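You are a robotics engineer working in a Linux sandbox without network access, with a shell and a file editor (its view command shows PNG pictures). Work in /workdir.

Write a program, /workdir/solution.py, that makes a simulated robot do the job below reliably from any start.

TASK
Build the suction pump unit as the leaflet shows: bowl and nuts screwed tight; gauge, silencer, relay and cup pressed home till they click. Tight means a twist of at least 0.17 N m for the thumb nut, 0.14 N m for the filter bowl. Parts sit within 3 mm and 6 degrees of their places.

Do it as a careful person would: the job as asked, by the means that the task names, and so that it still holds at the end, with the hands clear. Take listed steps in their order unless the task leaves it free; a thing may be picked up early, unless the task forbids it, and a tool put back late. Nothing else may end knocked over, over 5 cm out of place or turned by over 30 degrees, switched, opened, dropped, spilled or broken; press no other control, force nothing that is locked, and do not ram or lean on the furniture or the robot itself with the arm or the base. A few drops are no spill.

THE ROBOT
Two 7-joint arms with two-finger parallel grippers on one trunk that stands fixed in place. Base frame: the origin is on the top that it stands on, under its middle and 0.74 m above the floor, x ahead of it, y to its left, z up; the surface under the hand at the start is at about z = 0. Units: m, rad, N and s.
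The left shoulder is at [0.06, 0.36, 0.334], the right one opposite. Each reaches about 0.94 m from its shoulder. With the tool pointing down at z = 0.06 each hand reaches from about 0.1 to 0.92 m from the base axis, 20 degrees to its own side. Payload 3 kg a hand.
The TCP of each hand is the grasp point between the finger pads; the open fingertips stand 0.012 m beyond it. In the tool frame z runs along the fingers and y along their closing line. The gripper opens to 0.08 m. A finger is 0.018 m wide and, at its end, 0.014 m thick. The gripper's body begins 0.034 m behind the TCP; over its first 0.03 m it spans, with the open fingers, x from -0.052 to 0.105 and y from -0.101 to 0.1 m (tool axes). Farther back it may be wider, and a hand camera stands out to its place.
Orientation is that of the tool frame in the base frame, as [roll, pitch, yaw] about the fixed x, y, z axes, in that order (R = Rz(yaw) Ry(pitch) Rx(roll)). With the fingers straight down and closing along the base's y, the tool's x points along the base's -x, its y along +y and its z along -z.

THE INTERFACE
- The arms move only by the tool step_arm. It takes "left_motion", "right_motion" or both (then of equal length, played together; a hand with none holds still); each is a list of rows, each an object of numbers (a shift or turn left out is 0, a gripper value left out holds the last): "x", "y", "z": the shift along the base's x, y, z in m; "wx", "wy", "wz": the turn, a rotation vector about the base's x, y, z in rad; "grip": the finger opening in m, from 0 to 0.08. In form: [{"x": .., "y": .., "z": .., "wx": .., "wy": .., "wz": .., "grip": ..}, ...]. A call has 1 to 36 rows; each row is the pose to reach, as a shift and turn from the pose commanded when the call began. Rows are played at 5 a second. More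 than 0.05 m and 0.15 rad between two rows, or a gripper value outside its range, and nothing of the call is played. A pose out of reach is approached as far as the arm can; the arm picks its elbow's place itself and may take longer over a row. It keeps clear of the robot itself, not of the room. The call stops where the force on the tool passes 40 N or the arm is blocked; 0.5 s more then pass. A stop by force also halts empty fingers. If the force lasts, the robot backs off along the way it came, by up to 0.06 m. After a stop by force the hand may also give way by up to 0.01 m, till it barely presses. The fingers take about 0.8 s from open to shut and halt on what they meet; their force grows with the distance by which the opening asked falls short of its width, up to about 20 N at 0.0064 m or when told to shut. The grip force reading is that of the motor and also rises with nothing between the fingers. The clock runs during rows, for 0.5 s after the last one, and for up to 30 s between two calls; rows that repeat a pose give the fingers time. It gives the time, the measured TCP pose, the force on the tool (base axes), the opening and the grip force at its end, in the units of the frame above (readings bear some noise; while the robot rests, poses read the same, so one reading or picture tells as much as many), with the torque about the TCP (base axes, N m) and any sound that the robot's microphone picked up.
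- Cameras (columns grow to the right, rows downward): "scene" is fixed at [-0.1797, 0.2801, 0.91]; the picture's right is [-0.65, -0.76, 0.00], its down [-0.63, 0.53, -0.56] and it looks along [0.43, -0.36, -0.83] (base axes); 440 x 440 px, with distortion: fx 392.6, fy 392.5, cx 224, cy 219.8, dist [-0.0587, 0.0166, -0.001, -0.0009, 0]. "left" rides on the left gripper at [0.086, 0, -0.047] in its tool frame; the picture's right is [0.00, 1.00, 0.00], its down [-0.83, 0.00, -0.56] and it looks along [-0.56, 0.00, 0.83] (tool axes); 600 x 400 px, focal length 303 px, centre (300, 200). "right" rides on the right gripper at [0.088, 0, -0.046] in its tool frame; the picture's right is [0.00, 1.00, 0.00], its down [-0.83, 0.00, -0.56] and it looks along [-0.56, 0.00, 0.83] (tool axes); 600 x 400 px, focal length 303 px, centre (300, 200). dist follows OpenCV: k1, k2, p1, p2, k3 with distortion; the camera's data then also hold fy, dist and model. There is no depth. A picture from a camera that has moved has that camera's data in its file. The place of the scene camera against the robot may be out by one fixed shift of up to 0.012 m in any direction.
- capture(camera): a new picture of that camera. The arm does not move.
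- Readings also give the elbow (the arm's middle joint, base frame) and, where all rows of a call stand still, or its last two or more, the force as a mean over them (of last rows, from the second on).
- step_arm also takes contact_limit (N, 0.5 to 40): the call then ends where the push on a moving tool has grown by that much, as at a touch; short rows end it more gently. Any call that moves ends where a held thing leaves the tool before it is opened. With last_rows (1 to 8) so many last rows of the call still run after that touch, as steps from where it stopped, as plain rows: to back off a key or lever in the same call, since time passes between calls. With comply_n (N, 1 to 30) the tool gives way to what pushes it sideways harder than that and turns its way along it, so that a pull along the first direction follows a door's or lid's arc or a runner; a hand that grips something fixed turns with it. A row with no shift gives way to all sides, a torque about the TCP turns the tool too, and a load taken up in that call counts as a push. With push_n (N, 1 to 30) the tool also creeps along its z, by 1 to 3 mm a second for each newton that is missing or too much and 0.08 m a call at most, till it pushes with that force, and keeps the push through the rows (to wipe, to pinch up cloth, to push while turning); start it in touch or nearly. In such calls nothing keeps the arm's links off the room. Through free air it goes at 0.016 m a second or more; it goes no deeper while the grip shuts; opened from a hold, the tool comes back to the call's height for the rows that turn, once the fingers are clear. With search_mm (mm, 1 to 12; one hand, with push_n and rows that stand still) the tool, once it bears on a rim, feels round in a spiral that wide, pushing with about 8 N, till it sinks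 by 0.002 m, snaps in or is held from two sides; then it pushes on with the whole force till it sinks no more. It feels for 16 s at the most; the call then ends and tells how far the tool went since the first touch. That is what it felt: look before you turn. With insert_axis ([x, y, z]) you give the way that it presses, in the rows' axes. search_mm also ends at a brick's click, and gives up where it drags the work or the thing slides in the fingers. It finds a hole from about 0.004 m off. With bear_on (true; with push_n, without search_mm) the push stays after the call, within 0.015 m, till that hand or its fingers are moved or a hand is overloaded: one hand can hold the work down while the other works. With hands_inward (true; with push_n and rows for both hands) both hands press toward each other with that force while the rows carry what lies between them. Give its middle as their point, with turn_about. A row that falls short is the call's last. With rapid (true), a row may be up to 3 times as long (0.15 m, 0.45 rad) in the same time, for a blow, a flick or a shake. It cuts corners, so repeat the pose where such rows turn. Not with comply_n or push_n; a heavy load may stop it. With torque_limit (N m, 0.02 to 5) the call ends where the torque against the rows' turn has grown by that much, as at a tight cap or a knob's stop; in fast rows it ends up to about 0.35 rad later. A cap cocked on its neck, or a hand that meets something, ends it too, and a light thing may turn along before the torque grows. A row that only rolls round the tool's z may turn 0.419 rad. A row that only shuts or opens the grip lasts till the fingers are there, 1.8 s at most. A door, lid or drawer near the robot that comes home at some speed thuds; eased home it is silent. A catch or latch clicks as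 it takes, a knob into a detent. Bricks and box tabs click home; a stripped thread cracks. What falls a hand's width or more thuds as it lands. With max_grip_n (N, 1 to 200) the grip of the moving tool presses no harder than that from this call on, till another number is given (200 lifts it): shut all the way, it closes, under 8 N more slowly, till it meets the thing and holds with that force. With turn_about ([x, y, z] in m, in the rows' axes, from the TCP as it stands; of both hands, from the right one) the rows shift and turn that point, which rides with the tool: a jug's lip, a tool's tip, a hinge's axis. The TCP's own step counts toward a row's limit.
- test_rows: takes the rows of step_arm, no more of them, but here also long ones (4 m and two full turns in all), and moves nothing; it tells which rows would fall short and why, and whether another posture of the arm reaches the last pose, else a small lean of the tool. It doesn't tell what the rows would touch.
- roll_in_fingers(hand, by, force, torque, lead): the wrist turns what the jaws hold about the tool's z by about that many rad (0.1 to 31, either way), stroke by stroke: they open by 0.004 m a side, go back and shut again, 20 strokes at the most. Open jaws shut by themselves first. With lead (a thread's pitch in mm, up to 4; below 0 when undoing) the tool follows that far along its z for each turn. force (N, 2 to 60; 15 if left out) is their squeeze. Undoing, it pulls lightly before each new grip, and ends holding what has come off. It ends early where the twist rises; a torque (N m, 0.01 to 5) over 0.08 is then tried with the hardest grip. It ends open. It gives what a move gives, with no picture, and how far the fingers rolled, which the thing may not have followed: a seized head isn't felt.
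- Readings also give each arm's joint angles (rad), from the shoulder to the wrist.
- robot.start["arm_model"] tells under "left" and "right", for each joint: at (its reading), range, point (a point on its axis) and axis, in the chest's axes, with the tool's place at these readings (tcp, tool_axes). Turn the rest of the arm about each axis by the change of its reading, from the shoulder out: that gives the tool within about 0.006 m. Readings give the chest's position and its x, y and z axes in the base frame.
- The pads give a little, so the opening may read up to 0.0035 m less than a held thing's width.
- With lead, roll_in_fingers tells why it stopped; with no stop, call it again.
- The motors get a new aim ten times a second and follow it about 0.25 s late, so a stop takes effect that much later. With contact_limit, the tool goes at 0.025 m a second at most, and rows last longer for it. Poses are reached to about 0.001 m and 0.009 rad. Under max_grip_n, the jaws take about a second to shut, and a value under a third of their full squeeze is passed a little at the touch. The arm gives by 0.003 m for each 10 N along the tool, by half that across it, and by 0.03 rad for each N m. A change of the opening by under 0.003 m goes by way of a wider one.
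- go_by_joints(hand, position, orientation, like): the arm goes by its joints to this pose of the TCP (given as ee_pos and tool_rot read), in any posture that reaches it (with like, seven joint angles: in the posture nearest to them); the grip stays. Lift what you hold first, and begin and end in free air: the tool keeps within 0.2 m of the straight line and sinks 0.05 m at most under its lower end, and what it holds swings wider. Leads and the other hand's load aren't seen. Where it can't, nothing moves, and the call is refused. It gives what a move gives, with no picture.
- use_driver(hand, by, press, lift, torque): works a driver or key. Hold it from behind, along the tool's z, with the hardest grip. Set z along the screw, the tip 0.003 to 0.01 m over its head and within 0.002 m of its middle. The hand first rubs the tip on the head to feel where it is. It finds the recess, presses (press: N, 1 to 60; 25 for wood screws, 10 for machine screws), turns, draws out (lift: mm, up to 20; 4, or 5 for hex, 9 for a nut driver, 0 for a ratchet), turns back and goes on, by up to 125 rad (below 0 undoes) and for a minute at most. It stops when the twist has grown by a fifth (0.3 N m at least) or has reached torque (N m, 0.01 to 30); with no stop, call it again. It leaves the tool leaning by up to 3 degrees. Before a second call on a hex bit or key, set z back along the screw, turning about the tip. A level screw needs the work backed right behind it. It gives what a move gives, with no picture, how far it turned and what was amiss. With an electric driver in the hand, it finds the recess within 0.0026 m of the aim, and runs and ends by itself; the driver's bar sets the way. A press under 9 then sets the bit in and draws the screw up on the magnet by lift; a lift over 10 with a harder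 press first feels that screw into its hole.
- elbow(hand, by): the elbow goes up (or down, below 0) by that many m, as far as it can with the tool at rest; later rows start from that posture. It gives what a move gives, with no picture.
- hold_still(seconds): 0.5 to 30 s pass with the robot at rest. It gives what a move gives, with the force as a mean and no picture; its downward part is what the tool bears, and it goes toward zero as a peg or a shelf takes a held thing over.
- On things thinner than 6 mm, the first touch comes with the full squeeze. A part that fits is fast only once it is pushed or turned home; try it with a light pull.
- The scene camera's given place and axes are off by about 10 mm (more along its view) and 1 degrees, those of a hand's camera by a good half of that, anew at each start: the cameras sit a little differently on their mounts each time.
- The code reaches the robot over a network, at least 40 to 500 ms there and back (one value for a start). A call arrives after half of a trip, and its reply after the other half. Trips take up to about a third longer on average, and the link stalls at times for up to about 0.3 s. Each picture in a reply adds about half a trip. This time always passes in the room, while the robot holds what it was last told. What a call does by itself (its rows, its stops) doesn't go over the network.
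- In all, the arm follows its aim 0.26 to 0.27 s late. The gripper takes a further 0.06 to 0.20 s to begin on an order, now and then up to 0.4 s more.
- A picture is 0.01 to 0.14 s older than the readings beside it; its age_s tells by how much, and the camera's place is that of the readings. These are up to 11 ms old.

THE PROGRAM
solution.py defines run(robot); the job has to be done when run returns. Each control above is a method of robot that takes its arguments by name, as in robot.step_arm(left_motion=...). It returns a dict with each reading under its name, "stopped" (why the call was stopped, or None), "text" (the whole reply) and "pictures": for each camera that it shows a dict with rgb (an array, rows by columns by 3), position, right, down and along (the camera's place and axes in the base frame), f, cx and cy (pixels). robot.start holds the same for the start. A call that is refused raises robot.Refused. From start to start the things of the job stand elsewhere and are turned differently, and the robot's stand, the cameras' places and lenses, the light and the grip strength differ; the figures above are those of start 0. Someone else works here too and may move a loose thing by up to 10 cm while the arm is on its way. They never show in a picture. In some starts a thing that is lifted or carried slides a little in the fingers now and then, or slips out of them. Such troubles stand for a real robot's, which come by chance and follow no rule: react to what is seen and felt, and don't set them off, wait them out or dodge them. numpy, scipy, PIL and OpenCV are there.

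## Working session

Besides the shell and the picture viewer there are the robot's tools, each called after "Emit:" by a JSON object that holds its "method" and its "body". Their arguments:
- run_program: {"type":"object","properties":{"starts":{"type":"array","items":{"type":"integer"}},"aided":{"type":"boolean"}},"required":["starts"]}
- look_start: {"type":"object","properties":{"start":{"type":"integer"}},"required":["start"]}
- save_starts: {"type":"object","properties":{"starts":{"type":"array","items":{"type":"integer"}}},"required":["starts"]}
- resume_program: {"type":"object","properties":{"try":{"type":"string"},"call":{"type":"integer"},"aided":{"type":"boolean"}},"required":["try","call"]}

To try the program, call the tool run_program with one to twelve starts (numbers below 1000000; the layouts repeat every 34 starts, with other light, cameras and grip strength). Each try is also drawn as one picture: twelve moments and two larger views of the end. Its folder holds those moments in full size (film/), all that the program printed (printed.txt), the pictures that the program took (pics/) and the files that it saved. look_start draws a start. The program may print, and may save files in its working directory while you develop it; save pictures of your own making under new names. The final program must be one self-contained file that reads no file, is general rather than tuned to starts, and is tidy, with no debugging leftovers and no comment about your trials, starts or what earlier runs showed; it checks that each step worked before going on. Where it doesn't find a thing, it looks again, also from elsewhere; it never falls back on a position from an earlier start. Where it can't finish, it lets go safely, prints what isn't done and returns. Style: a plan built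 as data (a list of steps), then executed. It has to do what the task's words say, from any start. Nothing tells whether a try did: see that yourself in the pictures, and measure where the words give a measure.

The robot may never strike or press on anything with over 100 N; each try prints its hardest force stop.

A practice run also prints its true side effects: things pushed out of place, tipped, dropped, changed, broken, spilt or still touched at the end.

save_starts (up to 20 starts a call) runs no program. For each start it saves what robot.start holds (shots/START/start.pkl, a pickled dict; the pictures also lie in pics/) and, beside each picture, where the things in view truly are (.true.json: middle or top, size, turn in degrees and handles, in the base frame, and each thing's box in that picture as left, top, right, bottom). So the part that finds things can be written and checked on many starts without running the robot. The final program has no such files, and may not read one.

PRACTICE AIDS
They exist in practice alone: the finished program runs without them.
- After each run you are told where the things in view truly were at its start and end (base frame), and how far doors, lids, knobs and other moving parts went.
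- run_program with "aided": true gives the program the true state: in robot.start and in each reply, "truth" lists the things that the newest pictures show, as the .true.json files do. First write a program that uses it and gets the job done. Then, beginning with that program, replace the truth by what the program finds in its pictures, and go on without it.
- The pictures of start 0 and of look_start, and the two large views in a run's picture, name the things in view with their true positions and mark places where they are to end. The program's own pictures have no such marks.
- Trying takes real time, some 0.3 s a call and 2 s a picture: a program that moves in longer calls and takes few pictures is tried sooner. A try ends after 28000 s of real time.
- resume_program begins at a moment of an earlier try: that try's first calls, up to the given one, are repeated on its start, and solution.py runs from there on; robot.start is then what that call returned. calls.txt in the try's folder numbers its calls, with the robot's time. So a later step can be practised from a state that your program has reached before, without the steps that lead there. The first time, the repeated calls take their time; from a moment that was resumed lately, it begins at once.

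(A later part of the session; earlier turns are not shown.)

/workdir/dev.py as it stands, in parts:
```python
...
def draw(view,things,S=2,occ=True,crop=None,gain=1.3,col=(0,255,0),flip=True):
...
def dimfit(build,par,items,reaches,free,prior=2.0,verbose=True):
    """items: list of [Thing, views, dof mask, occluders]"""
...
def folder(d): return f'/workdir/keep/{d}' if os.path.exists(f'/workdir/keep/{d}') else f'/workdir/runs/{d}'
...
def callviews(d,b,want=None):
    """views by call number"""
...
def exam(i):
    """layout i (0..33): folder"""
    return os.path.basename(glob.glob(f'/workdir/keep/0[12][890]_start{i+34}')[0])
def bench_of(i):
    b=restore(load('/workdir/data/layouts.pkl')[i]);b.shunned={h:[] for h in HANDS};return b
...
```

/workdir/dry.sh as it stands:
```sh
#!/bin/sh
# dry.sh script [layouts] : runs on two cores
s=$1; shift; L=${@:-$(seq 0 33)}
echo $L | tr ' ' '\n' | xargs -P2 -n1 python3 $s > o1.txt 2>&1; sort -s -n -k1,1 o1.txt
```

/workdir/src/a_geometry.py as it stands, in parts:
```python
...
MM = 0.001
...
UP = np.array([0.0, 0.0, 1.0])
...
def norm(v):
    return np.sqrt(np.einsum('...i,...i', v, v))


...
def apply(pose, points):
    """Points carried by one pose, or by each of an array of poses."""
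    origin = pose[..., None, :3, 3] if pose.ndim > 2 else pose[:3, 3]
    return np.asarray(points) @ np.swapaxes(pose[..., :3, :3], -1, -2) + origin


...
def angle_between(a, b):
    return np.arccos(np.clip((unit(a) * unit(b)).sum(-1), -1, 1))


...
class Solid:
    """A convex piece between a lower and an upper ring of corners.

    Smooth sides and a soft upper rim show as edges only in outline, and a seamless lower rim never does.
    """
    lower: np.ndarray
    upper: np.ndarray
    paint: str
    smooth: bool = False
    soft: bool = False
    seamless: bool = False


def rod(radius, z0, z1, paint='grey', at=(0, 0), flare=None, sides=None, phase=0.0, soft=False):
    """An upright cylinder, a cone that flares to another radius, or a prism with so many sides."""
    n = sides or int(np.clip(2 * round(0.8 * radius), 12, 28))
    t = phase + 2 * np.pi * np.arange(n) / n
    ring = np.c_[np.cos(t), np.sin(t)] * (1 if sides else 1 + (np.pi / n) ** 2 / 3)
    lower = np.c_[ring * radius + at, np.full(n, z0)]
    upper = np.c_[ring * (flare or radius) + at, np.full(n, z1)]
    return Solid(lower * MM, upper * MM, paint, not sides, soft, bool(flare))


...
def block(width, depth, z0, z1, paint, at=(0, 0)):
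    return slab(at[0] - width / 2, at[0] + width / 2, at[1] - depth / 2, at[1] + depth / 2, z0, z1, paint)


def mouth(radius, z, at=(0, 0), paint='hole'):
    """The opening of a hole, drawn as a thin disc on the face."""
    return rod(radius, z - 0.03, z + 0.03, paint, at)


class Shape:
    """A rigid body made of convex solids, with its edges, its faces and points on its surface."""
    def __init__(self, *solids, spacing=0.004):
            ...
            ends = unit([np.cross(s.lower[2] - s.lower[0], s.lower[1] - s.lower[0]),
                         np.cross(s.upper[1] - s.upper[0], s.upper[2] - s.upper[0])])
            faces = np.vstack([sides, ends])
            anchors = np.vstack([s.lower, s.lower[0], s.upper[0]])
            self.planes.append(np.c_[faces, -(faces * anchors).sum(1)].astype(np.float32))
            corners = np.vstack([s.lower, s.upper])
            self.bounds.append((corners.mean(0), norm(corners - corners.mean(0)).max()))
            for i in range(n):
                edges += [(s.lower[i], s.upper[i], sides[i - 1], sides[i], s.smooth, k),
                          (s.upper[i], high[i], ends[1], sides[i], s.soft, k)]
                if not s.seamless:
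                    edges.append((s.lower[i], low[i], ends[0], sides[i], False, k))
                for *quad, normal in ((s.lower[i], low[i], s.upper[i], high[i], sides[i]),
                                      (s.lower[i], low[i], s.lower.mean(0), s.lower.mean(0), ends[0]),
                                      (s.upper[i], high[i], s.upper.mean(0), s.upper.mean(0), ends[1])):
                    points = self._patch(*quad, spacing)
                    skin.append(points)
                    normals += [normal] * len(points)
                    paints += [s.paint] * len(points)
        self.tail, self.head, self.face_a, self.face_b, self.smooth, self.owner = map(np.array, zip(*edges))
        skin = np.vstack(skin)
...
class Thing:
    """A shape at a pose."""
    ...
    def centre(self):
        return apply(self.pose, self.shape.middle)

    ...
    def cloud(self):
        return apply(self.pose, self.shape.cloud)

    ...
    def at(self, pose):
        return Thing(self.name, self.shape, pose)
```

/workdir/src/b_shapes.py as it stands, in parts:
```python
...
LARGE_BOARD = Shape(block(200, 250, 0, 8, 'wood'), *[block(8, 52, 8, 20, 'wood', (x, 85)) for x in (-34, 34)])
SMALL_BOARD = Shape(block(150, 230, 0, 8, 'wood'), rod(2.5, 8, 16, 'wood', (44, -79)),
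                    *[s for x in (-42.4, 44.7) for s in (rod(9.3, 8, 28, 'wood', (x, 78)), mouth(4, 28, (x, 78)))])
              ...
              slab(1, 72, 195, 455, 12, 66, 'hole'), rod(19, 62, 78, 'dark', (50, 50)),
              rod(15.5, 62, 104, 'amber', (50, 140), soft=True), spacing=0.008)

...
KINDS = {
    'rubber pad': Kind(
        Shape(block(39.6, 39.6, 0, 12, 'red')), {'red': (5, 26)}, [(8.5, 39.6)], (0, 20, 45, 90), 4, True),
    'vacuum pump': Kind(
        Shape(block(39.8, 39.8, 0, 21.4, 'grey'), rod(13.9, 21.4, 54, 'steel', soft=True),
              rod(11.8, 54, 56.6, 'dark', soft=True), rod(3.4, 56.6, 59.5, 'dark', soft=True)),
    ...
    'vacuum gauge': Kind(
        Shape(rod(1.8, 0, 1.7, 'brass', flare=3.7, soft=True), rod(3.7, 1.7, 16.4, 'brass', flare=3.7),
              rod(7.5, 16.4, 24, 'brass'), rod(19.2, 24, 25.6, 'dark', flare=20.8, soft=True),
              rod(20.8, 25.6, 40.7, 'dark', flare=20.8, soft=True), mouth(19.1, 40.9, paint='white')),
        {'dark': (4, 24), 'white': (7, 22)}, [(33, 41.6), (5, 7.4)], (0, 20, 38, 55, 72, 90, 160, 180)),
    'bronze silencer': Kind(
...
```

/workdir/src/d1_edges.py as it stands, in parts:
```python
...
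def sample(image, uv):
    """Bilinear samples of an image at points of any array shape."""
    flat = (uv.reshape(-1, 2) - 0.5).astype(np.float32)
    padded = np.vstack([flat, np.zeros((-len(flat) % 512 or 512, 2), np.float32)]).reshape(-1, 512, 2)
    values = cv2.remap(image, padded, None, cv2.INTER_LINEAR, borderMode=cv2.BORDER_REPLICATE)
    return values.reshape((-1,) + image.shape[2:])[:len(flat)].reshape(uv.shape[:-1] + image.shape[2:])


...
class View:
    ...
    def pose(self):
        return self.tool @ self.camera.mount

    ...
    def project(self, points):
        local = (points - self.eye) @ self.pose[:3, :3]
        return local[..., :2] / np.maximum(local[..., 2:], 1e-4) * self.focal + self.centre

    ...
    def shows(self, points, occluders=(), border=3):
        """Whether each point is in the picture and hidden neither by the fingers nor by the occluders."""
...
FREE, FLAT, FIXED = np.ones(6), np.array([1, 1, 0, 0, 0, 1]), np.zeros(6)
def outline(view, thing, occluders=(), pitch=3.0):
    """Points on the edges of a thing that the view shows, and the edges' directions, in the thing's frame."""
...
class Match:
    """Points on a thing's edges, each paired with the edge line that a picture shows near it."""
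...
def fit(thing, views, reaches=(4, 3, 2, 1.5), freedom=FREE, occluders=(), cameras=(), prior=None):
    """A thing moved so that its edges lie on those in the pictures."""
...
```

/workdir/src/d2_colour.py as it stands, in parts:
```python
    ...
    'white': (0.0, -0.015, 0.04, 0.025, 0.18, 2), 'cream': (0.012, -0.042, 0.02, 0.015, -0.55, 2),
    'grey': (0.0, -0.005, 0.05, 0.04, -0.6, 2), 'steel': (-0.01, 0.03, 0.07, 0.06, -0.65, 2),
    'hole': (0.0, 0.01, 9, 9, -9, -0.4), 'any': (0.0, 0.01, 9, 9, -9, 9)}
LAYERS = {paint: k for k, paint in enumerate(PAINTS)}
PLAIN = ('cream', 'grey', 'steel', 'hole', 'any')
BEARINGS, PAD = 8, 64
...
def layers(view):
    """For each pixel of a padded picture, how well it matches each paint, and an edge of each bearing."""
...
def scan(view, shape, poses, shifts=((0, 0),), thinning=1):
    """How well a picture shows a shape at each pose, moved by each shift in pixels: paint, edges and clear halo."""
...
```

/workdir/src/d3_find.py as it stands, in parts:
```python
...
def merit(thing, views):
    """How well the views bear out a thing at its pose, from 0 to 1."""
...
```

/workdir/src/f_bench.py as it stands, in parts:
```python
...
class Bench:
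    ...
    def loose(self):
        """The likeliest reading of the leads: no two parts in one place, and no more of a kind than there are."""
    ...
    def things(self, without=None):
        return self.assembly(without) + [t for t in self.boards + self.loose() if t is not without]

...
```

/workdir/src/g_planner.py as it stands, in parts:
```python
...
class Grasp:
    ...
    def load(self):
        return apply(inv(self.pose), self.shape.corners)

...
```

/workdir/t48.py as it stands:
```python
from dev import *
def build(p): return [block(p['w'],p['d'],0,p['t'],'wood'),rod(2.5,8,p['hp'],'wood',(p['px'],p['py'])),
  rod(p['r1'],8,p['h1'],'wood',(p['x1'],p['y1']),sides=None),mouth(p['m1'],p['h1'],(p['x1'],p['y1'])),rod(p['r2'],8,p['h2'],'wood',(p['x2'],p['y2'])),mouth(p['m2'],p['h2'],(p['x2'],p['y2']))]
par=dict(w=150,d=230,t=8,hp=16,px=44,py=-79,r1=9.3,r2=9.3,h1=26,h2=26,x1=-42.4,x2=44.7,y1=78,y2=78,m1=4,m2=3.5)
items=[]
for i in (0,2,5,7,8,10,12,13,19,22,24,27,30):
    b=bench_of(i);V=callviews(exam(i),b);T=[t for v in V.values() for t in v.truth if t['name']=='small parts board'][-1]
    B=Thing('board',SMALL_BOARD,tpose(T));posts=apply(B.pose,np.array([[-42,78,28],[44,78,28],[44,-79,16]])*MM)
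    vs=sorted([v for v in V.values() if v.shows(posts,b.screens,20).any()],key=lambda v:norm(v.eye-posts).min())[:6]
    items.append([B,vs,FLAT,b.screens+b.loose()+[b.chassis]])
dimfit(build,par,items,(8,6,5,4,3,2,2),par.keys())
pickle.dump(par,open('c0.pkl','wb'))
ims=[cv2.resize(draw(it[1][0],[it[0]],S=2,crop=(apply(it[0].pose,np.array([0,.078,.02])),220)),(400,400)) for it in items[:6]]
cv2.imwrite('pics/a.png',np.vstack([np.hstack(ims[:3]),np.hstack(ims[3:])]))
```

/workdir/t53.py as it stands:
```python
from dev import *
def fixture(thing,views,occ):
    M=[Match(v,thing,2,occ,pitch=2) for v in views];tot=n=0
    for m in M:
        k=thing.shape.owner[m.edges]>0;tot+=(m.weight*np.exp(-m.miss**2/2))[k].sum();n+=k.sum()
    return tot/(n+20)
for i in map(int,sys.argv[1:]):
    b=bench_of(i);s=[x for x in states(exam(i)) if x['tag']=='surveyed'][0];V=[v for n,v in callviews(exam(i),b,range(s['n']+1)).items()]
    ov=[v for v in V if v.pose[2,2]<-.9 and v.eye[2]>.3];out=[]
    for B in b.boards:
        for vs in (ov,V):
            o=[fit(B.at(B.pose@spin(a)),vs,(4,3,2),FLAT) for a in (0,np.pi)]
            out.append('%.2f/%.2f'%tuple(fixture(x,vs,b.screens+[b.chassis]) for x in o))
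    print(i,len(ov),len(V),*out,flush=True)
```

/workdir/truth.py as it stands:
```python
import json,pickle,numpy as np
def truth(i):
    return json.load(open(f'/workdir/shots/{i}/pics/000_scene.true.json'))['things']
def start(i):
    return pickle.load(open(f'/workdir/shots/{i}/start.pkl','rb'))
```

```bash
cd /workdir; sort -n o1.txt | paste - -
```

```text
0 5 17 0.40/0.11 0.37/0.12 0.11/0.03 0.19/0.05	1 6 18 0.38/0.20 0.34/0.18 0.09/0.17 0.13/0.18
2 5 16 0.36/0.09 0.30/0.11 0.07/0.07 0.17/0.14	3 7 19 0.43/0.14 0.36/0.12 0.11/0.04 0.21/0.05
4 5 17 0.41/0.11 0.36/0.11 0.12/0.03 0.21/0.05	5 6 18 0.41/0.13 0.39/0.13 0.15/0.04 0.18/0.06
6 7 18 0.31/0.07 0.33/0.14 0.12/0.12 0.23/0.12	7 5 17 0.38/0.29 0.37/0.28 0.14/0.04 0.23/0.07
8 6 18 0.35/0.11 0.34/0.10 0.15/0.13 0.18/0.14	9 6 17 0.37/0.16 0.36/0.20 0.13/0.03 0.19/0.05
10 6 17 0.40/0.10 0.35/0.15 0.11/0.03 0.20/0.05	11 7 17 0.39/0.11 0.34/0.14 0.09/0.05 0.18/0.07
12 6 17 0.44/0.15 0.38/0.14 0.12/0.06 0.20/0.11	13 7 18 0.39/0.17 0.34/0.21 0.13/0.07 0.19/0.08
14 6 18 0.38/0.11 0.35/0.13 0.15/0.04 0.21/0.06	15 11 20 0.37/0.12 0.36/0.11 0.11/0.09 0.18/0.10
16 6 17 0.38/0.14 0.33/0.15 0.10/0.09 0.17/0.11	17 6 17 0.35/0.08 0.29/0.09 0.09/0.11 0.16/0.10
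18 6 17 0.36/0.09 0.31/0.09 0.09/0.03 0.15/0.04	19 7 18 0.37/0.11 0.36/0.10 0.12/0.03 0.20/0.09
20 5 17 0.43/0.13 0.33/0.15 0.10/0.04 0.20/0.06	21 8 19 0.34/0.18 0.36/0.22 0.09/0.06 0.19/0.08
22 5 17 0.40/0.24 0.36/0.23 0.10/0.14 0.16/0.18	23 7 18 0.40/0.13 0.34/0.13 0.13/0.03 0.19/0.05
24 6 18 0.40/0.13 0.34/0.13 0.11/0.04 0.23/0.07	25 6 17 0.39/0.15 0.39/0.15 0.19/0.11 0.24/0.11
26 8 19 0.40/0.23 0.38/0.21 0.14/0.14 0.19/0.10	27 6 18 0.39/0.12 0.33/0.13 0.12/0.03 0.21/0.05
28 6 18 0.40/0.10 0.38/0.17 0.18/0.13 0.24/0.17	29 5 16 0.37/0.10 0.34/0.10 0.08/0.11 0.20/0.12
30 6 17 0.39/0.11 0.33/0.11 0.12/0.03 0.15/0.05	31 6 13 0.32/0.10 0.31/0.10 0.07/0.05 0.18/0.06
32 5 16 0.36/0.10 0.33/0.09 0.06/0.04 0.20/0.06	33 6 17 0.42/0.12 0.36/0.13 0.14/0.04 0.25/0.07
```

View /workdir/pics/a.png

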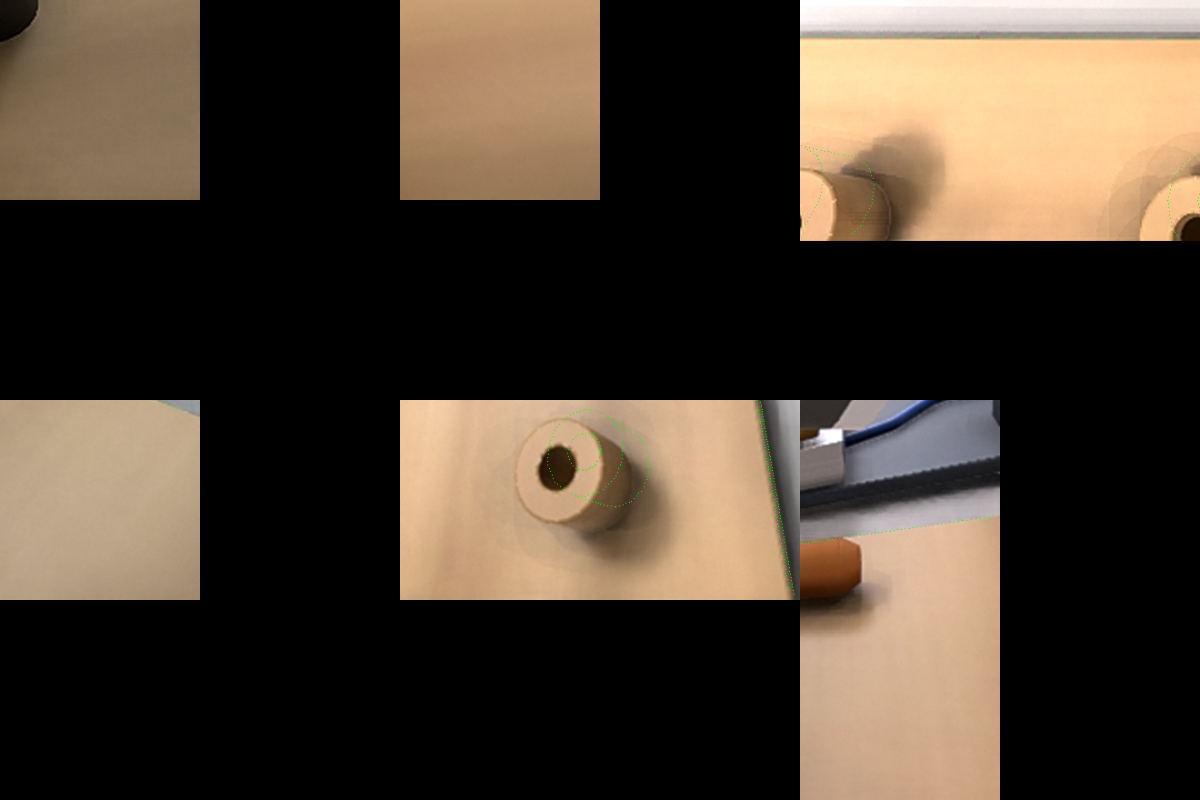

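```bash
cd /workdir; cat > t54.py <<'E'
from dev import *
ims=[]
for i in (0,5,10,13,24,27):
    b=bench_of(i);V=callviews(exam(i),b);B=[t for t in b.boards if t.shape is SMALL_BOARD][0]
    v=max(V.values(),key=lambda v:v.shows(B.cloud()[::20],b.screens).mean()*3-norm(v.eye-B.centre)-v.pose[2,2])
    B=fit(B,[v],(3,2),FLAT)
    X,Y=np.meshgrid(np.arange(-80,80,.5),np.arange(120,-120,-.5));Z=np.where(Y>0,28,16)
    im=sample(v.rgb,v.project(apply(B.pose,np.stack([X,Y,Z],-1)*MM)))[...,::-1].copy();im=cv2.convertScaleAbs(im,alpha=1.2)
    for x in range(-70,80,10): 
        for y in range(-110,120,10): cv2.circle(im,((x+80)*2,(120-y)*2),1 if x%50 or y%50 else 3,(0,0,255),-1)
    ims.append(im)
cv2.imwrite('pics/a.png',np.vstack([np.hstack(ims[:3]),np.hstack(ims[3:])]))
E
python3 t54.py
```

```text
(no output)
```

View /workdir/pics/a.png

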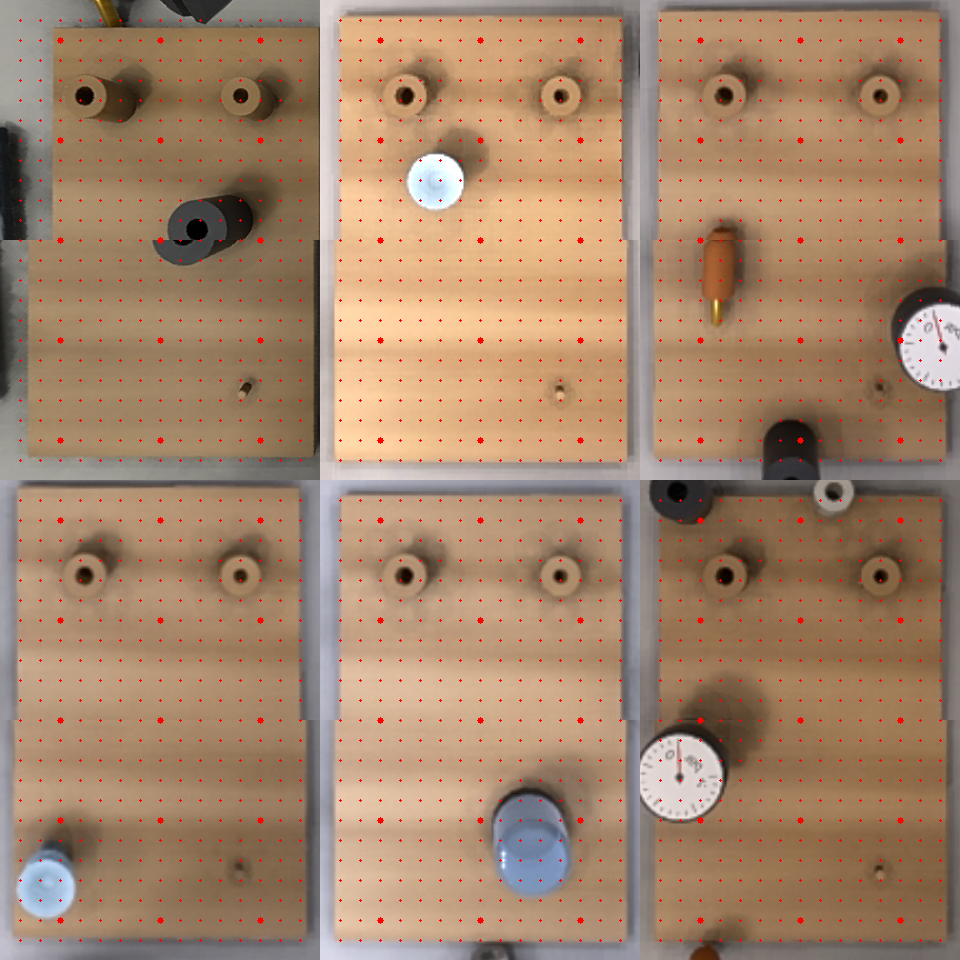

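```bash
cd /workdir; sed -i 's/px=44,py=-79,r1=9.3,r2=9.3,h1=26,h2=26,x1=-42.4,x2=44.7,y1=78,y2=78,m1=4,m2=3.5/px=40,py=-75,r1=10.5,r2=10,h1=28,h2=28,x1=-38,x2=40,y1=72,y2=72,m1=4.5,m2=3.5/; s/(8,6,5,4,3,2,2)/(4,3,2,2)/' t48.py; python3 t48.py
python3 - <<'E'
p='src/a_geometry.py';s=open(p).read()
s=s.replace('''    Smooth sides and a soft upper rim show as edges only in outline, and a seamless lower rim never does.
''','''    Smooth sides show as edges only in outline. Its lower and upper rim are each 'sharp', 'soft' like that, or 'joined'.
''')
s=s.replace('''    smooth: bool = False
    soft: bool = False
    seamless: bool = False
''','''    smooth: bool = False
    rims: str = 'sharp sharp'
''')
s=s.replace("sides=None, phase=0.0, soft=False):","sides=None, phase=0.0, rims='sharp sharp'):")
s=s.replace("not sides, soft, bool(flare))","not sides, rims)")
s=s.replace('''                edges += [(s.lower[i], s.upper[i], sides[i - 1], sides[i], s.smooth, k),
                          (s.upper[i], high[i], ends[1], sides[i], s.soft, k)]
                if not s.seamless:
                    edges.append((s.lower[i], low[i], ends[0], sides[i], False, k))
''','''                edges.append((s.lower[i], s.upper[i], sides[i - 1], sides[i], s.smooth, k))
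                edges += [(tail[i], head[i], end, sides[i], rim == 'soft', k) for tail, head, end, rim in zip(
                    (s.lower, s.upper), (low, high), ends, s.rims.split()) if rim != 'joined']
''')
open(p,'w').write(s)
import re
p='src/b_shapes.py';s=open(p).read()
def f(m):
    t=m[0]
    fl='flare=' in t;so='soft=True' in t
    if not fl and not so: return t
    r=('joined' if fl else 'sharp')+' '+('soft' if so else 'sharp')
    return t.replace(', soft=True','')[:-1]+f", rims='{r}')"
s=re.sub(r"rod\((?:[^()]|\([^()]*\))*\)",f,s)
a=s.index("        Shape(rod(1.8, 0, 1.7");b=s.index("        {'dark': (4, 24)")
s=s[:a]+'''        Shape(rod(1.8, 0, 2, 'brass', flare=3.7, rims='soft joined'), rod(3.7, 2, 16.4, 'brass', rims='joined joined'),
              rod(7.5, 16.4, 24.4, 'brass', rims='soft joined'), rod(20.7, 24.4, 40.6, 'dark', rims='soft soft'),
              mouth(19.1, 40.9, paint='dial')),
'''+s[b:]
open(p,'w').write(s)
p='src/d2_colour.py';s=open(p).read()
s=s.replace("""    'grey': (0.0,""","""    'dial': (0.02, -0.03, 0.09, 0.04, -0.45, 2), 'grey': (0.0,""").replace("PLAIN = ('cream',","PLAIN = ('cream', 'dial',")
open(p,'w').write(s)
E
grep -n "rims=" src/b_shapes.py src/c_arms.py | cut -c1-170; grep -n "flare" src/c_arms.py
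cat > t55.py <<'E'
from dev import *
def build(p): return [rod(p['r0'],0,2,'brass',flare=p['r1'],rims='soft joined'),rod(p['r1'],2,p['z1'],'brass',rims='joined joined'),
  rod(p['r2'],p['z1'],p['z2'],'brass',rims='soft joined'),rod(p['r3'],p['z2'],p['z3'],'dark',rims='soft soft'),mouth(p['r4'],40.9,paint='dial')]
par=dict(r0=1.8,r1=3.7,z1=16.4,r2=7.5,z2=24.4,r3=20.7,z3=40.6,r4=19.1)
items=[]
for i in range(34):
    if i in (18,31): continue
    b=bench_of(i);G=[t for t in b.loose() if t.name=='vacuum gauge'][0]
    N=[s['n'] for s in load(folder(exam(i))+'/shots.pkl') if norm(s['tool'][:3,3]-G.centre)<.2]
    vs=[v for v in callviews(exam(i),b,N).values() if v.shows(G.centre[None],b.screens,50).any()][:4]
    if len(vs)>1: items.append([G,vs,FREE,b.screens+[t for t in b.things(G)]])
items=items[::2]+items[1::4]
dimfit(build,par,items,(2,2,1.5),par.keys())
print([(round(np.degrees(angle_between(it[0].axis,UP))),round(merit(it[0].at(it[0].pose) if 0 else Thing('vacuum gauge',KINDS['vacuum gauge'].shape,it[0].pose),it[1]),2)) for it in items])
E
python3 t55.py
```

```text
rms 0.48 {'w': 149.45, 'd': 229.39, 't': 7.95, 'hp': 15.98, 'px': 40.02, 'py': -76.39, 'r1': 10.72, 'r2': 9.81, 'h1': 28.42, 'h2': 28.46, 'x1': -37.96, 'x2': 40.01, 'y1': 71.97, 'y2': 72.0, 'm1': 4.69, 'm2': 3.65}
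src/b_shapes.py:29:              rod(15.5, 62, 104, 'amber', (50, 140), rims='sharp soft'), spacing=0.008)
src/b_shapes.py:77:        Shape(block(39.8, 39.8, 0, 21.4, 'grey'), rod(13.9, 21.4, 54, 'steel', rims='sharp soft'),
src/b_shapes.py:78:              rod(11.8, 54, 56.6, 'dark', rims='sharp soft'), rod(3.4, 56.6, 59.5, 'dark', rims='sharp soft')),
src/b_shapes.py:94:        Shape(rod(17.8, 0, 11, 'dark'), rod(17.5, 11, 44, 'glass', rims='sharp soft'),
src/b_shapes.py:95:              rod(17.5, 44, 47.6, 'glass', flare=14.4, rims='joined soft')),
src/b_shapes.py:98:        Shape(rod(1.8, 0, 2, 'brass', flare=3.7, rims='soft joined'), rod(3.7, 2, 16.4, 'brass', rims='joined joined'),
src/b_shapes.py:99:              rod(7.5, 16.4, 24.4, 'brass', rims='soft joined'), rod(20.7, 24.4, 40.6, 'dark', rims='soft soft'),
src/b_shapes.py:103:        Shape(rod(1.3, 0, 2.1, 'brass', flare=2.8, rims='joined soft'), rod(2.8, 2.1, 16, 'brass', flare=2.8, rims='joined sharp'),
src/b_shapes.py:104:              rod(7.8, 16, 40, 'bronze', rims='sharp soft'), rod(7.8, 40, 44, 'bronze', flare=4.9, rims='joined soft'), spacing=0.003),
src/b_shapes.py:110:        Shape(rod(7.4, 0, 12.7, 'sky', rims='sharp soft'), rod(7.4, 12.7, 17, 'sky', flare=11.9, rims='joined sharp'),
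src/b_shapes.py:111:              rod(11.9, 17, 20.5, 'sky', flare=7.3, rims='joined sharp'), rod(7.3, 20.5, 28, 'sky', flare=13.5, rims='joined sharp'), spacing=0.003),
36:    rod(80, 0, 140, 'white', (58, y), flare=62, sides=12),
rms 0.36 {'r0': 2.68, 'r1': 3.66, 'z1': 16.08, 'r2': 7.45, 'z2': 24.46, 'r3': 20.7, 'z3': 40.15, 'r4': 19.07}
[(54, 0.39), (1, 0.54), (0, 0.39), (38, 0.64), (1, 0.52), (0, 0.6), (1, 0.51), (0, 0.49), (0, 0.5), (1, 0.49), (0, 0.41), (0, 0.6), (0, 0.79), (0, 0.37), (0, 0.67), (0, 0.35), (92, 0.51), (0, 0.48), (0, 0.51), (0, 0.48), (0, 0.41), (0, 0.42), (0, 0.53), (0, 0.5)]
```

```bash
cd /workdir; python3 - <<'E'
p='src/b_shapes.py';s=open(p).read()
a=s.index("SMALL_BOARD =");b=s.index("PANEL =")
s=s[:a]+'''SMALL_BOARD = Shape(block(149.6, 229.6, 0, 8, 'wood'), rod(2.5, 8, 16, 'wood', (40, -76)),
                    *[s for x, r in ((-38, 4.7), (40, 3.7)) for s in (rod(r + 6, 8, 28.3, 'wood', (x, 72)), mouth(r, 28.3, (x, 72)))])
'''+s[b:]
s=s.replace("rod(1.8, 0, 2, 'brass', flare=3.7","rod(2.4, 0, 2, 'brass', flare=3.7").replace("2, 16.4, 'brass'","2, 16.1, 'brass'").replace("rod(7.5, 16.4, 24.4","rod(7.5, 16.1, 24.4").replace("24.4, 40.6, 'dark'","24.4, 40.3, 'dark'")
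s=s.replace("rod(1.3, 0, 2.1, 'brass', flare=2.8, rims='joined soft'), rod(2.8, 2.1, 16, 'brass', flare=2.8, rims='joined sharp')","rod(1.3, 0, 2.1, 'brass', flare=2.8, rims='soft joined'), rod(2.8, 2.1, 16, 'brass', rims='joined sharp')")
s=s.replace("rod(7.8, 16, 40, 'bronze', rims='sharp soft')","rod(7.8, 16, 40, 'bronze', rims='sharp joined')")
s=s.replace("rod(17.5, 11, 44, 'glass', rims='sharp soft')","rod(17.5, 11, 44, 'glass', rims='sharp soft')")
open(p,'w').write(s)
E
cat > t56.py <<'E'
from dev import *
name=sys.argv[1];ims=[]
for i in map(int,sys.argv[2:]):
    b=bench_of(i);G=[t for t in b.loose() if t.name==name][0]
    N=[s['n'] for s in load(folder(exam(i))+'/shots.pkl') if norm(s['tool'][:3,3]-G.centre)<.2]
    vs=sorted([v for v in callviews(exam(i),b,N).values() if v.shows(G.centre[None],b.screens,50).any()],key=lambda v:norm(v.project(G.centre)-v.centre))[:2]
    G=fit(G,vs,(2,1.5));o=[]
    for v in vs:
        p,e,c=(x[0,0] for x in scan(v,G.shape,G.pose[None]));m=Match(v,G,1.5,pitch=2.)
        o.append('p%.2f c%.2f e%.2f'%(p,c,(m.weight*np.exp(-m.miss**2)).sum()/(len(m.miss)+3)))
    v=vs[0];ims.append(cv2.resize(draw(v,[G],S=3,crop=(G.centre,190)),(300,300),interpolation=cv2.INTER_AREA))
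    L=layers(v)[[LAYERS[x] for x in ('dark','dial','brass')],PAD:-PAD,PAD:-PAD].transpose(1,2,0);u,w=v.project(G.centre).astype(int)
    ims.append(cv2.resize(cv2.copyMakeBorder(L,63,63,63,63,0)[w:w+126,u:u+126][::-1,::-1],(300,300)))
    print(i,*o)
cv2.imwrite('pics/b.png',np.vstack([np.hstack(ims[0::2]),np.hstack(ims[1::2])]))
E
python3 t56.py "vacuum gauge" 0 4 28 20 9; ./dry.sh t53.py 1 2 6 8 15 17 22 26 29 | paste - -
```

```text
0 p0.92 c0.75 e0.77 p0.92 c0.67 e0.90
4 p0.86 c0.85 e0.92 p0.93 c0.97 e0.91
28 p0.82 c0.97 e0.58 p0.92 c0.99 e0.92
20 p0.87 c0.99 e0.87 p0.94 c0.95 e0.89
9 p0.99 c0.88 e0.90 p0.98 c0.93 e0.87
1 6 18 0.71/0.17 0.69/0.19 0.09/0.17 0.13/0.18	2 5 16 0.58/0.09 0.65/0.10 0.07/0.07 0.17/0.13
6 7 18 0.54/0.09 0.66/0.13 0.12/0.12 0.23/0.12	8 6 18 0.67/0.10 0.70/0.09 0.15/0.13 0.18/0.14
15 11 20 0.71/0.11 0.71/0.10 0.11/0.09 0.17/0.10	17 6 17 0.60/0.09 0.55/0.09 0.09/0.11 0.16/0.10
22 5 17 0.69/0.25 0.72/0.23 0.10/0.14 0.16/0.18	26 8 19 0.78/0.26 0.74/0.23 0.14/0.14 0.19/0.10
29 5 16 0.73/0.11 0.71/0.10 0.08/0.11 0.20/0.12	
```

```bash
cd /workdir && ls && wc -l src/* && cat mk.sh
```

```text
c0.pkl
c1.pkl
data
dev.py
dry.sh
fake.py
keep
kin0.py
lg.sh
lib0.py
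log.txt
mk.sh
o1.txt
o2.txt
pics
prof
runs
shots
solution.py
src
src_old1
src_old2
start0
t1.py
t10.py
t11.py
t12.py
t13.py
t14.py
t15.py
t16.py
t17.py
t18.py
t19.py
t2.py
t20.py
t21.py
t22.py
t23.py
t24.py
t25.py
t26.py
t27.py
t28.py
t29.py
t3.py
t30.py
t31.py
t32.py
t33.py
t34.py
t35.py
t36.py
t37.py
t38.py
t39.py
t4.py
t40.py
t41.py
t42.py
t43.py
t44.py
t45.py
t46.py
t47.py
t48.py
t49.py
t5.py
t50.py
t51.py
t52.py
t53.py
t54.py
t55.py
t56.py
t6.py
t7.py
t8.py
t9.py
truth.py
viz.py
   285 src/a_geometry.py
   114 src/b_shapes.py
   284 src/c_arms.py
   185 src/d1_edges.py
   130 src/d2_colour.py
   129 src/d3_find.py
    95 src/d4_room.py
    73 src/e_body.py
    54 src/exp0.py
   313 src/f_bench.py
   331 src/g_planner.py
   312 src/h_skills.py
    34 src/i_plan.py
    73 src/kin.py
    94 src/x_collect.py
    18 src/x_exam.py
   130 src/x_exp1.py
    55 src/x_exp2.py
    36 src/x_exp3.py
    44 src/x_exp4.py
    25 src/x_exp5.py
   185 src/x_log.py
    66 src/x_survey0.py
  3065 total
#!/bin/sh
# usage: mk.sh [extra file]
cd /workdir && cat src/[a-w]*_*.py $@ > solution.py && python3 -c "import solution"
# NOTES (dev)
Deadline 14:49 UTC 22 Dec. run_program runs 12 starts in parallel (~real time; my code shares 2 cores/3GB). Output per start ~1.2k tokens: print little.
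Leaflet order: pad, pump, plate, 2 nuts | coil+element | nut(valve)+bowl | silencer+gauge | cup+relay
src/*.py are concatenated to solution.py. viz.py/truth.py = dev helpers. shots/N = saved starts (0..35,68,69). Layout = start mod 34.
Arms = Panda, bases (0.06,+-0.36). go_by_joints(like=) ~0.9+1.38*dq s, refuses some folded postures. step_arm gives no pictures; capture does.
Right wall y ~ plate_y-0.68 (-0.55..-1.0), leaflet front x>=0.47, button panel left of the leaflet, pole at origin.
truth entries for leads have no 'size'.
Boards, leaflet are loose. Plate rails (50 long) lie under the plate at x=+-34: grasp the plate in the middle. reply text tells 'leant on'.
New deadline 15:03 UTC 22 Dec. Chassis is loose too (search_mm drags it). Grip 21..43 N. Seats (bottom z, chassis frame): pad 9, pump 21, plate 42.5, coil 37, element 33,
valve nut touch 72.5 -> tight 66.5 (37 rad), bowl touch 31 -> 25 (19 rad), silencer 15 ('heard: snap', low force). search_mm=4 slid silencer off fitting. push_n=28 slides fingers.
```

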